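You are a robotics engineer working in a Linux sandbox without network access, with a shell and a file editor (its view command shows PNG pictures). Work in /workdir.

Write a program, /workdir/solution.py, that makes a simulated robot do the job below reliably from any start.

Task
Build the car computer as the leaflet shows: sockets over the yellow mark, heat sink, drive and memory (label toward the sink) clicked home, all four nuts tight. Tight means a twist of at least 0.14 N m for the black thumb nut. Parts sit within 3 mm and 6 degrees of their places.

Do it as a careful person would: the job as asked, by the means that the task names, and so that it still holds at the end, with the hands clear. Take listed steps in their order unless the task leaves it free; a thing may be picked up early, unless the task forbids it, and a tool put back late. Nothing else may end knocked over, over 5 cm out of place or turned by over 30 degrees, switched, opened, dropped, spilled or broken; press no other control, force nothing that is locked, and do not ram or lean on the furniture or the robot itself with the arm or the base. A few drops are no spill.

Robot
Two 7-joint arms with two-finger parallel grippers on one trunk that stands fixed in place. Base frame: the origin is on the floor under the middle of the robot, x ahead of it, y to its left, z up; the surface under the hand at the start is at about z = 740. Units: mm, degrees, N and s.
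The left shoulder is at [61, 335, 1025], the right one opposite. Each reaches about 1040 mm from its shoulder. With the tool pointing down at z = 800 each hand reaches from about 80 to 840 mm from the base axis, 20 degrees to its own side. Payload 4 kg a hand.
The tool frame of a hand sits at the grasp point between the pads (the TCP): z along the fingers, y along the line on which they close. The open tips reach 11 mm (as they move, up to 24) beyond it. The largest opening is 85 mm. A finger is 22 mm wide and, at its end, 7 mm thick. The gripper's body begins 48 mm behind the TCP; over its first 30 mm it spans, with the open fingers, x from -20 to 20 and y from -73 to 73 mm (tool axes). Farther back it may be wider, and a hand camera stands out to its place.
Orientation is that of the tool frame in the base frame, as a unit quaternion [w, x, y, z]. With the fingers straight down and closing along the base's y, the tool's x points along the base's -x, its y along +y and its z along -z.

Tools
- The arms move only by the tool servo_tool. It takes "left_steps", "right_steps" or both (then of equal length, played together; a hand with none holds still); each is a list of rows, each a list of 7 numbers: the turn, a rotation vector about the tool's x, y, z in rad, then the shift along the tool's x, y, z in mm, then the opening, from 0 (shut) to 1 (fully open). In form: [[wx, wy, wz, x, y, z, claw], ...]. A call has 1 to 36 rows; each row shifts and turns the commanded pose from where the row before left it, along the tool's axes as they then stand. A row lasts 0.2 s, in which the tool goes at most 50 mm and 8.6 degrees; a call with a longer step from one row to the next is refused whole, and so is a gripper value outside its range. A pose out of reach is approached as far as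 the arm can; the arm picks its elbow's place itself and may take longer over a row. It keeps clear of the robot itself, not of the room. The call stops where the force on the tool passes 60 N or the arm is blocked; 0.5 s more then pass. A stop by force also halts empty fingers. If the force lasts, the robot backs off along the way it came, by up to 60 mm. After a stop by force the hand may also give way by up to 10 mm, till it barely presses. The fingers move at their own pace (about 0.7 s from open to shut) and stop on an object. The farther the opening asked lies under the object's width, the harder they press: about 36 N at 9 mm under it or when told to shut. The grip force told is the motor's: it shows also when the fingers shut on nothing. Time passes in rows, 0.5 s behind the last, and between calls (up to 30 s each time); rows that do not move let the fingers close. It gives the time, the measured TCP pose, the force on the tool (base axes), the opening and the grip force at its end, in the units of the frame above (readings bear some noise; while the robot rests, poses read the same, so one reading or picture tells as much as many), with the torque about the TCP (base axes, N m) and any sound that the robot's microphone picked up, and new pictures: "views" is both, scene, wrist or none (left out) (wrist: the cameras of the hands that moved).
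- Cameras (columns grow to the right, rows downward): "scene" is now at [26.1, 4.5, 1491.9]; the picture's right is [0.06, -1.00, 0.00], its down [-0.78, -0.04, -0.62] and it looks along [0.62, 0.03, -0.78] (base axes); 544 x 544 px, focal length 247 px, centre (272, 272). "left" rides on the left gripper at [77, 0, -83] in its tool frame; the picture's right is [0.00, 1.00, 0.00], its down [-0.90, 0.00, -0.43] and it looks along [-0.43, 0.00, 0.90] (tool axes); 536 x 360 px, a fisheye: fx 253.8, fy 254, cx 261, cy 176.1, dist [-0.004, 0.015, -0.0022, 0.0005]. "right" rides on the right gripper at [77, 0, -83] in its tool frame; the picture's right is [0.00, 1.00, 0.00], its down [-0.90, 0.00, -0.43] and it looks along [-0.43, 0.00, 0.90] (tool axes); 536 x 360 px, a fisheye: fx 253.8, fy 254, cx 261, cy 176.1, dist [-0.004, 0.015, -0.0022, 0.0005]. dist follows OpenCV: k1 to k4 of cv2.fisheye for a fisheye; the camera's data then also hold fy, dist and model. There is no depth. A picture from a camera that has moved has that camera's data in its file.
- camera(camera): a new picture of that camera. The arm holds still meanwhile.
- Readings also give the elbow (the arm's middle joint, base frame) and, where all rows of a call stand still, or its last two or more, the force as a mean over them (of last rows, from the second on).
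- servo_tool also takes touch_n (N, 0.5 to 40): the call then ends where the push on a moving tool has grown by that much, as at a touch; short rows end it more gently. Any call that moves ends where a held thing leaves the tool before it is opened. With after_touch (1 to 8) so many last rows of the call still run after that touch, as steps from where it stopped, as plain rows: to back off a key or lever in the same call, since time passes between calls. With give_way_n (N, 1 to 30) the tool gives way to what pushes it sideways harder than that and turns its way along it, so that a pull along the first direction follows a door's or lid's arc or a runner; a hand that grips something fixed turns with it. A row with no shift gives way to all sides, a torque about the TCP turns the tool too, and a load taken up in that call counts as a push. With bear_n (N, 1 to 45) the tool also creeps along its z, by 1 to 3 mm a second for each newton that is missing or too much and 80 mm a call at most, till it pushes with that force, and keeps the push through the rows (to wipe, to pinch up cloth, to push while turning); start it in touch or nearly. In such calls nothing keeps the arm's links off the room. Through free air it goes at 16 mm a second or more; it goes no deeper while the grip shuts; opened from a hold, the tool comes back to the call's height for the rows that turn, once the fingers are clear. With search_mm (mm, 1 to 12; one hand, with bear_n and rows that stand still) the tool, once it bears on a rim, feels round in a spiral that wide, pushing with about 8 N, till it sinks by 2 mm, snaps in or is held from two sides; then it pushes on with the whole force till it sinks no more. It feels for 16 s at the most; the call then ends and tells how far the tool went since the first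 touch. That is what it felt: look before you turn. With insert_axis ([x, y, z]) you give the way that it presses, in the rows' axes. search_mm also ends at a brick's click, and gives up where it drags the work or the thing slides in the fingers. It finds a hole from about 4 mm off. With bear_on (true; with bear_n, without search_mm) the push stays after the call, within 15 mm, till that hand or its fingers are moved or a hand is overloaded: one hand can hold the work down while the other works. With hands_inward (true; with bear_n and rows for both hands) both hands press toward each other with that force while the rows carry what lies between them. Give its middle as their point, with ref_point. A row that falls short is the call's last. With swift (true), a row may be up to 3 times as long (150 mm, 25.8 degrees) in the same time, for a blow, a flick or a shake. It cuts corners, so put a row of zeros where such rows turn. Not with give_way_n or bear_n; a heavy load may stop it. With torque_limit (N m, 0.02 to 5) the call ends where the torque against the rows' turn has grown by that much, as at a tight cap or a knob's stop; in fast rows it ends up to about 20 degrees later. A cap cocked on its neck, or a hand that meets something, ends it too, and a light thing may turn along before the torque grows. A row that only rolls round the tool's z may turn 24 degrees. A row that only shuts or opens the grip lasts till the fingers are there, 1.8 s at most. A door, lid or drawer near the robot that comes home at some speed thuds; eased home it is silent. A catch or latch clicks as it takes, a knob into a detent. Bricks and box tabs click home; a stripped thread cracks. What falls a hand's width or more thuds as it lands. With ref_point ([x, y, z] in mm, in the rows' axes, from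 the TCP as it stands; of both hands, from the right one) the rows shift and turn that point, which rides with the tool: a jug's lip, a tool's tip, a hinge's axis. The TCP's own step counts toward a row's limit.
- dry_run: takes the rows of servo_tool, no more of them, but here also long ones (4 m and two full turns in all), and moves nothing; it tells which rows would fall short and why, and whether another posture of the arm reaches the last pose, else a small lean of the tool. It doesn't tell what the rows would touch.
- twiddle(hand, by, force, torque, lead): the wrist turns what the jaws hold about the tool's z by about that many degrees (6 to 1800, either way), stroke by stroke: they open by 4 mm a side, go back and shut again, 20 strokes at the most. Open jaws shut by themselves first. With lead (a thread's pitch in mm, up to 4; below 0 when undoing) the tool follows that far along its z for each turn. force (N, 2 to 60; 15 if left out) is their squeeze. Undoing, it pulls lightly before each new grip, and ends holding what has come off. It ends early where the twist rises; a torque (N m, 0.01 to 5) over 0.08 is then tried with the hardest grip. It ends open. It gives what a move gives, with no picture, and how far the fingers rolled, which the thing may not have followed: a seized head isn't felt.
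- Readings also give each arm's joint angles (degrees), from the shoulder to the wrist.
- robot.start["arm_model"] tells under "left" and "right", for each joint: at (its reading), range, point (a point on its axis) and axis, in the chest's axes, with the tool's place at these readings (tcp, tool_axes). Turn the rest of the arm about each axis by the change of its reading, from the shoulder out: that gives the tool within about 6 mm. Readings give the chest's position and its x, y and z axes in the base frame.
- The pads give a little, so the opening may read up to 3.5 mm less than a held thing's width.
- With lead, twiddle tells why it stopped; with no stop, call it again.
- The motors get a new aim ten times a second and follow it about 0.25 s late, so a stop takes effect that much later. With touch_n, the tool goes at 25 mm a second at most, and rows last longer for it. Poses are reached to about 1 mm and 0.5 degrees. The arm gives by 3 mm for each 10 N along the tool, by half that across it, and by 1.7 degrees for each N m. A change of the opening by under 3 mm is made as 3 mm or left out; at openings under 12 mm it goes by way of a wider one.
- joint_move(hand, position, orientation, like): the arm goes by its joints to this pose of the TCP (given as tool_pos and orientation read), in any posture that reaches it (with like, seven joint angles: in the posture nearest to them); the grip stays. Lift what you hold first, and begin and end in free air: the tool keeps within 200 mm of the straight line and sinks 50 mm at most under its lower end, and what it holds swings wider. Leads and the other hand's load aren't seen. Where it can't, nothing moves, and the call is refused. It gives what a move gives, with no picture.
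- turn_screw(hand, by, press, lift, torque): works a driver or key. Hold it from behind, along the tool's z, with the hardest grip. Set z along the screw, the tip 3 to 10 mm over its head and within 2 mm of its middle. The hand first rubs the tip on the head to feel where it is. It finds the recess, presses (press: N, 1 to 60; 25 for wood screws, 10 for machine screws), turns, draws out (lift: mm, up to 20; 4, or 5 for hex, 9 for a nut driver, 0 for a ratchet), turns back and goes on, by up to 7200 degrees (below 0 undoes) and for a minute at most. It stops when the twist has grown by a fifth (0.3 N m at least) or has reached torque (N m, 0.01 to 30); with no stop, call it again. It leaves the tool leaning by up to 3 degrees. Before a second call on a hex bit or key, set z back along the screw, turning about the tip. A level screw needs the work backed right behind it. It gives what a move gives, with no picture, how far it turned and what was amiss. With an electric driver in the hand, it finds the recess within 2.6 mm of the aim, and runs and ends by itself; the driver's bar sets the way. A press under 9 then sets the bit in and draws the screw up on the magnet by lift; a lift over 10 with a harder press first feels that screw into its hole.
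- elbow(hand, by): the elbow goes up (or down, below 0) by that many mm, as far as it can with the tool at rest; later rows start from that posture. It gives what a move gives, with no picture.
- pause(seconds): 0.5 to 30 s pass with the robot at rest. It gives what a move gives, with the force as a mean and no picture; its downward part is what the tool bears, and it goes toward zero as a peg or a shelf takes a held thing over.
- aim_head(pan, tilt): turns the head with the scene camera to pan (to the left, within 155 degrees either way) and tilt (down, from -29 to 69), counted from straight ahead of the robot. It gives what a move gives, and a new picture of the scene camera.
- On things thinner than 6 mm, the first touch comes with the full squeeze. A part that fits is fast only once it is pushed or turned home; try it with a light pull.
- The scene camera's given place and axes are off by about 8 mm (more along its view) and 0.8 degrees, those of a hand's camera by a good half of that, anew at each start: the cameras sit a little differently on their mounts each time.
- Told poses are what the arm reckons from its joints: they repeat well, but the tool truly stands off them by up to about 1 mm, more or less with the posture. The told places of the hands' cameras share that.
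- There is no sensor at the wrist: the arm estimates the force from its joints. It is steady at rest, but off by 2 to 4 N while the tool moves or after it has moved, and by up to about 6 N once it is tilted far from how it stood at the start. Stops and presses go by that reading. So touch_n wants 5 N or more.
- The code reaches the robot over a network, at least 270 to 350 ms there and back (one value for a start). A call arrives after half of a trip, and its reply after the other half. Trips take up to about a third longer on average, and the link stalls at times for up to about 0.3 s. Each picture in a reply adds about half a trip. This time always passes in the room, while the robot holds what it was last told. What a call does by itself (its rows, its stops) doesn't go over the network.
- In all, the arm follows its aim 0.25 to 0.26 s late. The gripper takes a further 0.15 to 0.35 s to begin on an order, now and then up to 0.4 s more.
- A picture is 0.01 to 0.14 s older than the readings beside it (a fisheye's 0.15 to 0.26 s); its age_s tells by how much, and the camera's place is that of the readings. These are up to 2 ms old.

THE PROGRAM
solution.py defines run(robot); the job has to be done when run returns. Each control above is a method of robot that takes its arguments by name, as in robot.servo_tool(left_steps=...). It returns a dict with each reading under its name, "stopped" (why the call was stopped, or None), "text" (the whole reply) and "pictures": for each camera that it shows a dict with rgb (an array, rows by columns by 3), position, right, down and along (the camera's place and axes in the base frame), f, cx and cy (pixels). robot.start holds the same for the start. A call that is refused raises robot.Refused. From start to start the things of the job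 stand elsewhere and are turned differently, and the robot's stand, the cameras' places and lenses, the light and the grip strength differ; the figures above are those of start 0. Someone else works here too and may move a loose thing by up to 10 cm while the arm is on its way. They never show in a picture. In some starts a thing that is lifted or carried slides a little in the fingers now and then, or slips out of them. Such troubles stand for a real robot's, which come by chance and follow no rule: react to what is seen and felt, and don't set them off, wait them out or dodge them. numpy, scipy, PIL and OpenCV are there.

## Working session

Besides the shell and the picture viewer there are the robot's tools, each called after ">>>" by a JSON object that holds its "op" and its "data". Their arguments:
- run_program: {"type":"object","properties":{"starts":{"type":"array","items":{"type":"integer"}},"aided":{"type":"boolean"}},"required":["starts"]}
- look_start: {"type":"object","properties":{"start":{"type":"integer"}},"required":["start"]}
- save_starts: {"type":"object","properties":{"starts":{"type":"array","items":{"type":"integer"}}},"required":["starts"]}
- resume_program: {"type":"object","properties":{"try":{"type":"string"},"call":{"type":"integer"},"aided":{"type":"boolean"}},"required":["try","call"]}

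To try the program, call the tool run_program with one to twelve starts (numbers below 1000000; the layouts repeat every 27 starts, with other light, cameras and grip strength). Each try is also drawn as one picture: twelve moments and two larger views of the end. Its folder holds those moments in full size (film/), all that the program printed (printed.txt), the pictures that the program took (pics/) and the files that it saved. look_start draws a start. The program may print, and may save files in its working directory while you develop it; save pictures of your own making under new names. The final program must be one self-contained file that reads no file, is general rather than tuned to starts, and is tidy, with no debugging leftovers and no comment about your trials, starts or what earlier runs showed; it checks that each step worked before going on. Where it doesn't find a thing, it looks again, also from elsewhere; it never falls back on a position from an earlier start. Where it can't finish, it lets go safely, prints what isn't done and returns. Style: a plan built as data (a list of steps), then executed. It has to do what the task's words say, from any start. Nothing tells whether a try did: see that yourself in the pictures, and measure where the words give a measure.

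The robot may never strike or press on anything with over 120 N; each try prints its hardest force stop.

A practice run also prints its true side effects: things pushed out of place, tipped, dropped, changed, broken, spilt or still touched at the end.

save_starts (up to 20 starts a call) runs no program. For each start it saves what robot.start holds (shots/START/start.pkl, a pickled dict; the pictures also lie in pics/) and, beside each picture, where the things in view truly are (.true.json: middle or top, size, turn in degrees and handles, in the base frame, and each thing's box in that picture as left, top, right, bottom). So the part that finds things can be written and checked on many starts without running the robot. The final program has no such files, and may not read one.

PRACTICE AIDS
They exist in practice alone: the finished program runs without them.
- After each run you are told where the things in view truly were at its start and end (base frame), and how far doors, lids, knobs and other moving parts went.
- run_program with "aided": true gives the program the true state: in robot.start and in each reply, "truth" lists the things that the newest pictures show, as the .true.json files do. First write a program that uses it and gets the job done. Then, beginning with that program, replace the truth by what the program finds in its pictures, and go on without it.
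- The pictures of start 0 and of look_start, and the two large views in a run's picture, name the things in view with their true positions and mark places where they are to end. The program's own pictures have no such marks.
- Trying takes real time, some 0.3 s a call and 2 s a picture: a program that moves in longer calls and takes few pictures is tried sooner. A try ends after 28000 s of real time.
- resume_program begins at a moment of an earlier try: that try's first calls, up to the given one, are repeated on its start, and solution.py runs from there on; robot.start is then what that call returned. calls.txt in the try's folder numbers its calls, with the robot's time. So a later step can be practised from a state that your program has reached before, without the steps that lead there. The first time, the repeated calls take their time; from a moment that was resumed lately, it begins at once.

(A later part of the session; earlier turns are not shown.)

```bash
cd /workdir; cat src/00_head* src/09_job*
```

```text
"""Builds the car computer: finds the parts with the hand cameras, fits them in the leaflet's order."""
import contextlib
import functools
import itertools
import math
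import re
from collections import namedtuple

import cv2
import numpy as np
from scipy.spatial.transform import Rotation


class Trouble(Exception):
    """Something did not go as it should."""


class Blocked(Trouble):
    """A hand could not get to where it was sent."""


# ---------------------------------------------------------------- doing the work

NUT_TORQUE, THREAD_PITCH = 0.25, 0.7

# Views as (yaw from the wrist's middle, pitch, roll).
CLOSE_VIEWS = ((-40, -4, 0), (40, -4, 0))
FURTHER_VIEWS = ((-105, -15, 0), (0, 12, 0), (105, -15, 0))
CALIBRATION_VIEWS = ((130, -15, 0), (70, -10, 0), (30, 0, 20), (0, 0, 0), (-30, 0, -20), (-70, -10, 0), (-130, -15, 0))


class Job:
    def __init__(self, robot):
        readings = dict(robot.start)
        self.arms = [Arm(robot, name, readings) for name in ("left", "right")]
        self.bench = Bench()
        self.planner = Planner(self.bench, self.arms)
        self.attempt = 0  # how often the present step has been tried before
        self.origin = None  # where the thing last taken lay
        self.rolled = 0.0  # how far the present nut has been turned

    # ---- getting about and looking

    def travel(self, arm, goal):
        """Goes up, over and down to the goal, with the other arm out of the way."""
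        for other in self.arms:
            if other is not arm:
                self.park(other)
        try:
            self.hop(arm, goal)
        except Blocked:
            arm.shunned.append(goal)
            raise

    def hop(self, arm, goal):
        ends = (arm.pose, goal)
        height = max(pose[2, 3] + ROOF - arm.lowest(pose) for pose in ends)
        vias = [arm.within_reach(raised(pose, height - pose[2, 3])) for pose in ends if pose[2, 3] < height - 4]
        arm.fly(*vias, goal, speed=30 if arm.load else 45)

    def park(self, arm):
        if math.dist(arm.pose[:3, 3], arm.rest[:3, 3]) > 20:
            self.hop(arm, arm.rest)

    def nearest_arm(self, point):
        return min(self.arms, key=lambda arm: math.dist(arm.shoulder, point))

    def view(self, arm, target, angles, distance):
        """A picture of the target from as near as is safe, leaning as the reach and the walls ask."""
        bearing = heading(target - arm.shoulder)
        yaw = bearing + 180 + angles[0] + 12 * (0, 1, -1)[self.attempt % 3]
        if not arm.load:
            arm.claw = 85.0
        for aside, lean in itertools.product((0, 12, 24, 36), (0, 8, 16, 24, 32, 40, -12, -24)):
            over = frame(target, spin((1, 0, 0), -aside) @ spin(spin(UP, bearing)[:, 1], -lean)) @ frame(-target)
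            for far in range(distance, 400, 5):
                tool = over @ view_pose(target, far, yaw, *angles[1:])
                if arm.off_walls(tool) and arm.at_ease(tool) and arm.lowest(tool) > ROOF:
                    self.travel(arm, tool)
                    arm.play([arm.aim])
                    return arm.look()
        raise Blocked(f"the {arm.name} camera cannot get a view")

    def views(self, arm, targets, angles, distance=185):
        """Pictures of each target from each angle, leaving out those that the arm cannot get to."""
        shots = []
        for target, angle in itertools.product(targets, angles):
            with contextlib.suppress(Blocked):
                shots.append(self.view(arm, np.array(target, float), angle, distance))
        return shots

    def survey(self):
        shots, places = [], ((420, 300), (570, 300), (720, 300), (720, 80), (570, 80), (420, 80))
        for arm in self.arms:
            own = self.views(arm, [(x, arm.side * y, TABLE) for x, y in places], [(0, 8, 0)], 280)
            if own:
                arm.camera.balance(own)
            shots += own
        return shots

    def locate(self, arm, thing):
        """Looks closely where a loose thing was; gives it as it lies now, or None."""
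        centre, shots = thing.middle, []
        for angles, radius in ((CLOSE_VIEWS, 60), (FURTHER_VIEWS, 130)):
            shots += self.views(arm, [centre], angles)
            if angles is CLOSE_VIEWS and (thing.kind in self.bench.upset or not thing.match):
                continue
            seen = self.bench.refresh(shots, centre, radius, thing.kind)
            near = min(seen, key=lambda new: math.dist(new.middle, centre), default=None)
            if near and math.dist(near.middle, centre) < 40 and (lies_flat(near.pose) or angles is FURTHER_VIEWS):
                return near
        return None

    def measure(self, thing, shots, slack, reaches=(6, 4, 2.5, 1.5, 1.5), least=0.4):
        """Fits a known thing anew to the pictures; tells whether it matched."""
        covers = covers_of(other for other in self.bench.others(thing) if other.kind is not WORK
                           and math.dist(other.middle, thing.middle) < 130)
        pose, share = fit(thing.kind.solids, thing.pose, shots, slack, reaches, covers)
        if share > least:
            self.bench.update(thing, pose)
        return share > least

    def find_assembly(self, arm, seat):
        """Measures the thing that has this seat; looks round for it if it has gone."""
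        thing, shots = self.bench.the(seat.on), []
        for angles in (CLOSE_VIEWS, FURTHER_VIEWS):
            shots += self.views(arm, [thing.middle], angles, 200)
            if shots and self.measure(thing, shots, (4, 4, 0.5, 0.3, 0.3, 4), (9, 6, 4, 2.5, 1.5, 1.5)):
                return shots
        if not shots or not self.bench.find_again(shots):
            raise Trouble("the assembly is not to be seen")
        return shots

    def sits(self, arm, step, proud):
        """Whether new pictures show a part in the step's seat, at most this far above it."""
        shots = self.find_assembly(arm, step.seat)
        for angles in ((), FURTHER_VIEWS):
            shots += self.views(arm, [apply(self.bench.place(step.seat), step.kind.middle)], angles)
            height = self.bench.height_in(step.kind, step.seat, shots)
            if height is not None and -3.5 < height < proud:
                return True
        return False

    # ---- taking and letting go

    def pick(self, way):
        arm, thing, grasp = way.arm, way.thing, way.grasp
        thing.pose, held = way.start, inverse(grasp.pose)
        depth = tip_reach(grasp.width) - apply(held, thing.kind.points)[:, 2].min()
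        arm.claw = float(grasp.width + SLACK_OPEN)
        self.travel(arm, arm.within_reach(backed(thing.pose @ grasp.pose, depth + 12)))
        edge_on = thing.kind is CARD and tilt_of(thing.pose) < 10
        slack, least = ((0.3, 0.1, 0.1, 0.1, 0.1, 0.3), 0.1) if edge_on else ((2, 2, 0.3, 0.3, 0.3, 2), 0.3)
        arm.shunned.append(thing.pose @ grasp.pose)  # unless it goes well
        if not self.measure(thing, [arm.look()], slack, (6, 4, 2.5, 1.5), least):
            raise Trouble(f"the {thing.kind.name} is no longer where it was seen")
        goal = thing.pose @ grasp.pose
        arm.settle(backed(goal, depth + 3))
        if arm.feel(raised(goal, -grasp.dip), 4, 11) > 2.5 + grasp.dip:
            raise Trouble(f"the fingers were held up on the way down to the {thing.kind.name}")
        arm.width = arm.grip(0)
        if not -min(4, grasp.width / 2) < arm.width - grasp.width < 3:
            raise Trouble(f"the fingers did not close on the {thing.kind.name} as they should")
        arm.held = arm.gripped = frame(-(inverse(goal) @ arm.pose)[:3, 3] * (1, 0, 1)) @ held
        arm.load, self.origin = thing, thing.pose
        arm.shunned.pop()
        arm.move(raised(arm.aim, 14), speed=4)

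    def check_hold(self, way, shot):
        """Measures how the part sits in the fingers, unless they hide most of it."""
        arm, kind = way.arm, way.thing.kind
        if way.grasp.width < 10:
            return
        pivot = shot.tool @ inverse(way.grasp.pose) @ way.grasp.pinch
        seen = [fit(kind.solids, raised(shot.tool @ arm.gripped, -slid), [shot], (0.4, 0.2, 2, 0.3, 0.6, 0.4),
                    (5, 3, 1.5, 1.5), pivot=pivot) for slid in (0, 5, 10, 15)]
        pose, share = max(seen, key=lambda trial: trial[1] + 0.25 * (trial is seen[0]))
        if share > 0.3:
            arm.held = inverse(shot.tool) @ pose
            if abs(arm.held[2, 3] - arm.gripped[2, 3]) < 2:  # so little is more likely the picture's error
                arm.held[2, 3] = arm.gripped[2, 3]

    def release(self, arm):
        """Opens the fingers a little and draws them clear."""
        thing, arm.load = arm.load, None
        depth = tip_reach(arm.opening) - apply(arm.held, thing.kind.points)[:, 2].min()
        arm.grip(arm.opening + SLACK_RELEASE)
        arm.move(arm.within_reach(backed(arm.pose, depth + 8)), speed=10)

    def set_down(self, arm, pose):
        """Lowers the load from just above this pose till it stands, and lets go."""
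        goal = pose @ inverse(arm.held)
        if arm.feel(raised(goal, 9), 4) < 2:
            arm.settle(raised(goal, 9))
            arm.feel(raised(goal, -1), 2)
        self.release(arm)

    def put_down(self, way):
        arm, holder = way.arm, way.thing.kind.holder
        if holder and tilt_of(way.goal) < 5:
            return self.slide_on(way, holder)
        self.travel(arm, raised(way.goal @ inverse(arm.held), 20))
        self.check_hold(way, arm.look())
        self.set_down(arm, way.goal)

    def recover(self):
        """Leaves both hands empty and clear of the work: what is held goes back where it was taken."""
        for arm in self.arms:
            if arm.load:
                with contextlib.suppress(Trouble):
                    self.hop(arm, raised(self.origin @ inverse(arm.held), 20))
                    self.set_down(arm, self.origin)
            if arm.load:
                arm.feel(raised(arm.aim, TABLE - arm.lowest(arm.aim)), 4)
                self.release(arm)
            if arm.lowest(arm.pose) < ROOF - 5:
                arm.grip(max(arm.claw, arm.opening + SLACK_RELEASE * (arm.claw < 1)))
                arm.move(arm.within_reach(backed(arm.pose, 40)), speed=10)

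    def choose(self, step):
        """The loose part to take next, and the arm for it: first one that fell or is in the way, else the easiest."""
        if not self.bench.loose(step.kind):
            self.bench.take_stock(self.survey())
        things, base = self.bench.loose(step.kind), self.bench.the(BASE)
        if not things and step.kind.holder:  # seen from afar and edge on it is easily missed
            things = [Thing(step.kind, self.bench.place(step.kind.holder))]
        if not things:
            raise Trouble(f"no loose {step.kind.name} is to be seen")
        things = [thing for thing in things if not thing.match or base.covers(thing.middle)] or things
        ways = [self.planner.direct(thing, thing.pose, step.seat) for thing in things if thing.match]
        if any(ways):
            way = min(filter(None, ways), key=lambda way: way.cost - 20 * way.thing.match)
            return way.arm, way.thing
        thing = max(things, key=lambda thing: thing.pose[2, 2] + thing.match)
        return self.nearest_arm(thing.middle), thing

    def fetch(self, step):
        """Takes a part in the grasp that its seat needs, after setting it upright or nearer if need be."""
        for _ in range(8):
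            thing = self.locate(*self.choose(step))
            if not thing:
                continue
            way, final = self.planner.route(thing, step.seat)
            self.pick(way)
            if final:
                return way
            self.put_down(way)
        raise Trouble(f"the {step.kind.name} could not be taken")

    # ---- putting a part in

    def bring(self, way, seat, twin):
        """Carries the part to just above its entry; gives the tool's pose for when it is home."""
        arm, on = way.arm, self.bench.the(seat.on)

        def home():
            return self.bench.place(seat) @ twin @ inverse(arm.held)

        for _ in range(3):
            self.travel(arm, arm.within_reach(raised(home(), max(ROOF - arm.lowest(home()), seat.entry + 6))))
            shot = arm.look()
            self.check_hold(way, shot)
            if self.measure(on, [shot], (2, 2, 0.3, 0.15, 0.15, 1.5), least=0.3):
                break
            self.find_assembly(arm, seat)
        else:
            raise Trouble(f"the place for the {way.thing.kind.name} is not to be seen")
        arm.feel(raised(home(), seat.entry + 6), 12)
        shot = arm.look()
        self.check_hold(way, shot)
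        self.measure(on, [shot], (0.7, 0.7, 0.2, 0.1, 0.1, 0.5), (3, 2, 1.5), 0.3)
        arm.settle(raised(home(), seat.entry + 3))
        return home()

    def astray(self, arm, seat):
        """Whether a new picture shows the load beside its seat."""
        self.measure(self.bench.the(seat.on), [arm.look()], (3, 3, 0.5, 0.5, 0.5, 2), (12, 8, 5, 3, 1.5), 0.3)
        return math.dist(arm.load.pose[:2, 3], self.bench.place(seat)[:2, 3]) > 5

    def enter(self, way, seat, depth):
        """Brings the part and lowers it this far into its entry, feeling round for it if need be."""
        arm, twin = way.arm, inverse(self.bench.place(seat)) @ way.goal
        for _ in range(3):
            home = self.bring(way, seat, twin)
            arm.clicked = False
            arm.feel(raised(home, max(seat.entry - 7, -2)), 1.5)
            level, astray = home[2, 3] + seat.entry - depth, False
            for search in ({}, {"search_mm": 3}):
                if arm.pose[2, 3] + arm.slid > level and not arm.clicked:
                    arm.press(10, **search)
                    astray = bool(search) and self.astray(arm, seat)
            if arm.clicked or (arm.pose[2, 3] < level and not astray):
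                return home
        raise Trouble(f"the {way.thing.kind.name} would not go in")

    def slide_on(self, way, seat):
        """Lowers a part over the studs, or into its holder."""
        arm, home = way.arm, self.enter(way, seat, 3.2)
        arm.feel(raised(arm.aim, home[2, 3] - 0.5 - arm.aim[2, 3]), 4)
        for search in ({}, {"search_mm": 2}):
            if arm.pose[2, 3] - home[2, 3] > 4:
                arm.press(8, **search)
        if arm.pose[2, 3] - home[2, 3] > 4 and way.thing.kind is not SPACER:
            raise Trouble(f"the {way.thing.kind.name} sticks on the studs")
        self.release(arm)

    def plug_in(self, way, seat):
        """Sets a part in its socket and pushes it, harder each time, till it clicks."""
        arm = way.arm
        self.enter(way, seat, {SINK: -1.5, DRIVE: 3, CARD: 1.5}[way.thing.kind])
        for force in (20, 28, 36, 45):
            arm.press(force)
            if arm.clicked:
                break
        self.release(arm)

    def set_on(self, way, seat):
        """Sets a nut on the start of its thread."""
        arm, home = way.arm, self.enter(way, seat, 2.4)
        arm.press(5)
        if arm.pose[2, 3] - home[2, 3] + arm.slid < 1.2:
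            raise Trouble("the nut went past its stud")
        arm.load, self.rolled = None, 0.0
        arm.grip(arm.opening + SLACK_RELEASE)

    # ---- making it fast

    def inspect(self, arm, step):
        if not self.sits(arm, step, 4):
            raise Trouble(f"the {step.kind.name} does not sit in its place")

    def stand_over(self, arm, point, opening):
        """Brings the fingers, straight down, to just above a point of the assembly."""
        arm.claw = opening
        tool = tool_pose(point, heading(point - arm.shoulder) + 180)
        self.travel(arm, arm.within_reach(raised(tool, 25)))
        arm.settle(raised(tool, 8))
        return tool

    def push_home(self, arm, step):
        """Presses on top of a part with shut fingers till it clicks, unless it has."""
        if arm.clicked:
            return
        top = apply(self.bench.place(step.seat), (0, 0, step.kind.bounds.high[2] + tip_reach(0)))
        tool = self.stand_over(arm, top + 3 * UP, 0.0)
        arm.feel(raised(tool, -5), 2)
        for force in (25, 35, 45, 45):
            if not arm.clicked:
                arm.press(force)
        arm.move(raised(tool, 15), speed=5)
        if not arm.clicked:
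            raise Trouble(f"the {step.kind.name} did not click")

    def tighten(self, arm, step):
        """Turns a nut down till it is tight."""
        home = apply(self.bench.place(step.seat), NUT.grasps[0].pose[:3, 3])
        if math.dist(arm.pose[:3, 3], home) > 12:
            self.stand_over(arm, home + 10 * UP, 22.0 + SLACK_OPEN)
        for _ in range(8):
            height = max(4.2 - THREAD_PITCH * self.rolled / 360, 0)
            arm.settle(frame(home + height * UP, swing(arm.pose[:3, 2], -UP) @ arm.pose[:3, :3]))
            reply = arm.call("twiddle", hand=arm.name, by=900, lead=THREAD_PITCH, torque=NUT_TORQUE)
            arm.claw = arm.opening
            told = re.search(r"fingers rolled: (-?[\d.]+)", reply["text"])
            turned = float(told.group(1)) if told else 0.0
            self.rolled += turned
            if arm.opening < 20:
                raise Trouble("the nut came off its stud")
            if "torque" in (reply["stopped"] or "") and turned < 45:
                break
        else:
            raise Trouble("the nut does not get tight")
        arm.move(raised(arm.pose, 25), speed=10)
        if self.rolled < 1500:
            self.inspect(arm, step)

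    # ---- the steps

    def look_round(self, step):
        """Finds the base plate, learns from it how the cameras sit, then finds all the rest."""
        for arm in self.arms:
            arm.untwist()
        shots = self.survey()
        self.bench.take_stock(shots, [BASE], least=0.35)
        base = self.bench.the(BASE)
        for arm in self.arms:
            arm.walls = self.bench.walls()
        for arm in reversed(self.arms):
            views = self.views(arm, [base.middle], CALIBRATION_VIEWS, 210)
            if len(views) < 4:
                raise Trouble(f"the {arm.name} camera cannot see the base plate from enough sides")
            base.pose, share = calibrate(BASE.solids, base.pose, views)
            if share < 0.55:
                arm.camera.remount(np.zeros(6))
                raise Trouble(f"the {arm.name} camera's pictures of the base plate do not agree")
        self.bench.refresh(views, base.middle, 20, BASE)
        self.bench.take_stock(shots, known=self.bench.loose(BASE))

    def lay_base(self, step):
        """Moves the base plate, if need be, to where it lies firm and flat, faces the robot and is within reach."""
        for _ in range(4):
            if not self.bench.loose(BASE):
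                self.bench.take_stock(self.survey())
            base = self.bench.the(BASE)
            ways = (self.planner.best_way(base, base.pose, BASE.grasps, [site]) for site in self.planner.sites())
            way = next(filter(None, itertools.islice(ways, 25)), None)
            if way is None:
                break
            try:
                self.pick(way)
                way.arm.move(*self.planner.low_path(way), speed=10, turn=4)
                self.set_down(way.arm, way.goal)
            finally:
                self.recover()
                self.locate(way.arm, base)
        base = self.bench.the(BASE)
        if tilt_of(base.pose) > 2:
            raise Trouble("the base plate does not lie flat")
        base.pose, base.fitted = BASE.grounded(base.pose), True

    def install(self, step):
        """Puts a part in its seat, unless an earlier attempt has left one there, and makes it fast."""
        arm = self.nearest_arm(self.bench.place(step.seat)[:3, 3])
        if self.attempt:
            self.bench.upset.add(step.kind)
        if self.attempt and self.sits(arm, step, 7):
            arm.clicked = False
        else:
            way = self.fetch(step)
            arm = way.arm
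            step.put_in(self, way, step.seat)
        step.make_fast(self, arm, step)
        self.bench.count_in(step.kind, step.seat)


Step = namedtuple("Step", "name action kind seat put_in make_fast", defaults=(None,) * 4)
SLIDING, CLICKING, SCREWING = (Job.slide_on, Job.inspect), (Job.plug_in, Job.push_home), (Job.set_on, Job.tighten)
PLAN = [
    Step("finding the parts", Job.look_round),
    Step("base plate", Job.lay_base),
    Step("main board", Job.install, BOARD, Seat(BASE, frame((0, 0, 11.6)), 58), *SLIDING),
    Step("heat sink", Job.install, SINK, Seat(BOARD, frame((0, 16, 3)), 3), *CLICKING),
    Step("drive", Job.install, DRIVE, Seat(BOARD, frame((0, -33, 2)), 7), *CLICKING),
    Step("memory", Job.install, CARD, Seat(BOARD, frame((40, 0, 1)), 6.5), *CLICKING),
    *[Step(f"spacer {number}", Job.install, SPACER, Seat(BASE, frame((*stud, 11.6)), 56.4), *SLIDING)
      for number, stud in enumerate(STUDS, 1)],
    Step("top plate", Job.install, PLATE, Seat(BASE, frame((0, 0, 59.6)), 11.4), *SLIDING),
    *[Step(f"nut {number}", Job.install, NUT, Seat(PLATE, frame((*stud, 0)), 8.4), *SCREWING)
      for number, stud in enumerate(STUDS, 1)],
]
ATTEMPTS = 6


def carry_out(job, step):
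    """Does one step, trying again after trouble; tells whether it got done."""
    for job.attempt in range(ATTEMPTS):
        try:
            step.action(job, step)
            return True
        except Trouble as trouble:
            print(f"{step.name}: {trouble}")
            with contextlib.suppress(Trouble):
                job.recover()
    return False


def run(robot):
    job = Job(robot)
    undone = list(itertools.dropwhile(lambda step: carry_out(job, step), PLAN))
    for arm in job.arms:
        with contextlib.suppress(Trouble):
            job.park(arm)
    print("Not done: " + ", ".join(step.name for step in undone) if undone else "The computer is built.")
```

```bash
cd /workdir; md5sum solution.py; python3 -m py_compile solution.py && echo compiles; grep -nE "open\(|pickle|\.load\(|imwrite|truth|import os|import sys" solution.py; for d in runs/032_*; do echo "== $d"; cat $d/printed.txt; done
```

```text
baf6c17f84e6f5b927489a23b44350ad  solution.py
compiles
== runs/032_start210
The computer is built.
== runs/032_start211
nut 2: the thumb nut is no longer where it was seen
The computer is built.
== runs/032_start212
The computer is built.
== runs/032_start213
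spacer 2: the spacer slipped out of the fingers
spacer 4: the spacer slipped out of the fingers
The computer is built.
== runs/032_start214
heat sink: the heat sink slipped out of the fingers
top plate: the top plate slipped out of the fingers
The computer is built.
== runs/032_start215
main board: the main board slipped out of the fingers
spacer 4: the spacer is no longer where it was seen
spacer 4: the spacer slipped out of the fingers
spacer 4: the spacer slipped out of the fingers
nut 3: the thumb nut slipped out of the fingers
nut 4: no loose thumb nut is to be seen
nut 4: no loose thumb nut is to be seen
nut 4: no loose thumb nut is to be seen
nut 4: no loose thumb nut is to be seen
nut 4: no loose thumb nut is to be seen
nut 4: no loose thumb nut is to be seen
Not done: nut 4
== runs/032_start216
The computer is built.
== runs/032_start217
nut 2: the thumb nut is no longer where it was seen
nut 4: the left arm fell short
The computer is built.
== runs/032_start226
nut 1: the thumb nut is no longer where it was seen
nut 2: the thumb nut is no longer where it was seen
nut 4: the thumb nut slipped out of the fingers
The computer is built.
== runs/032_start236
The computer is built.
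```

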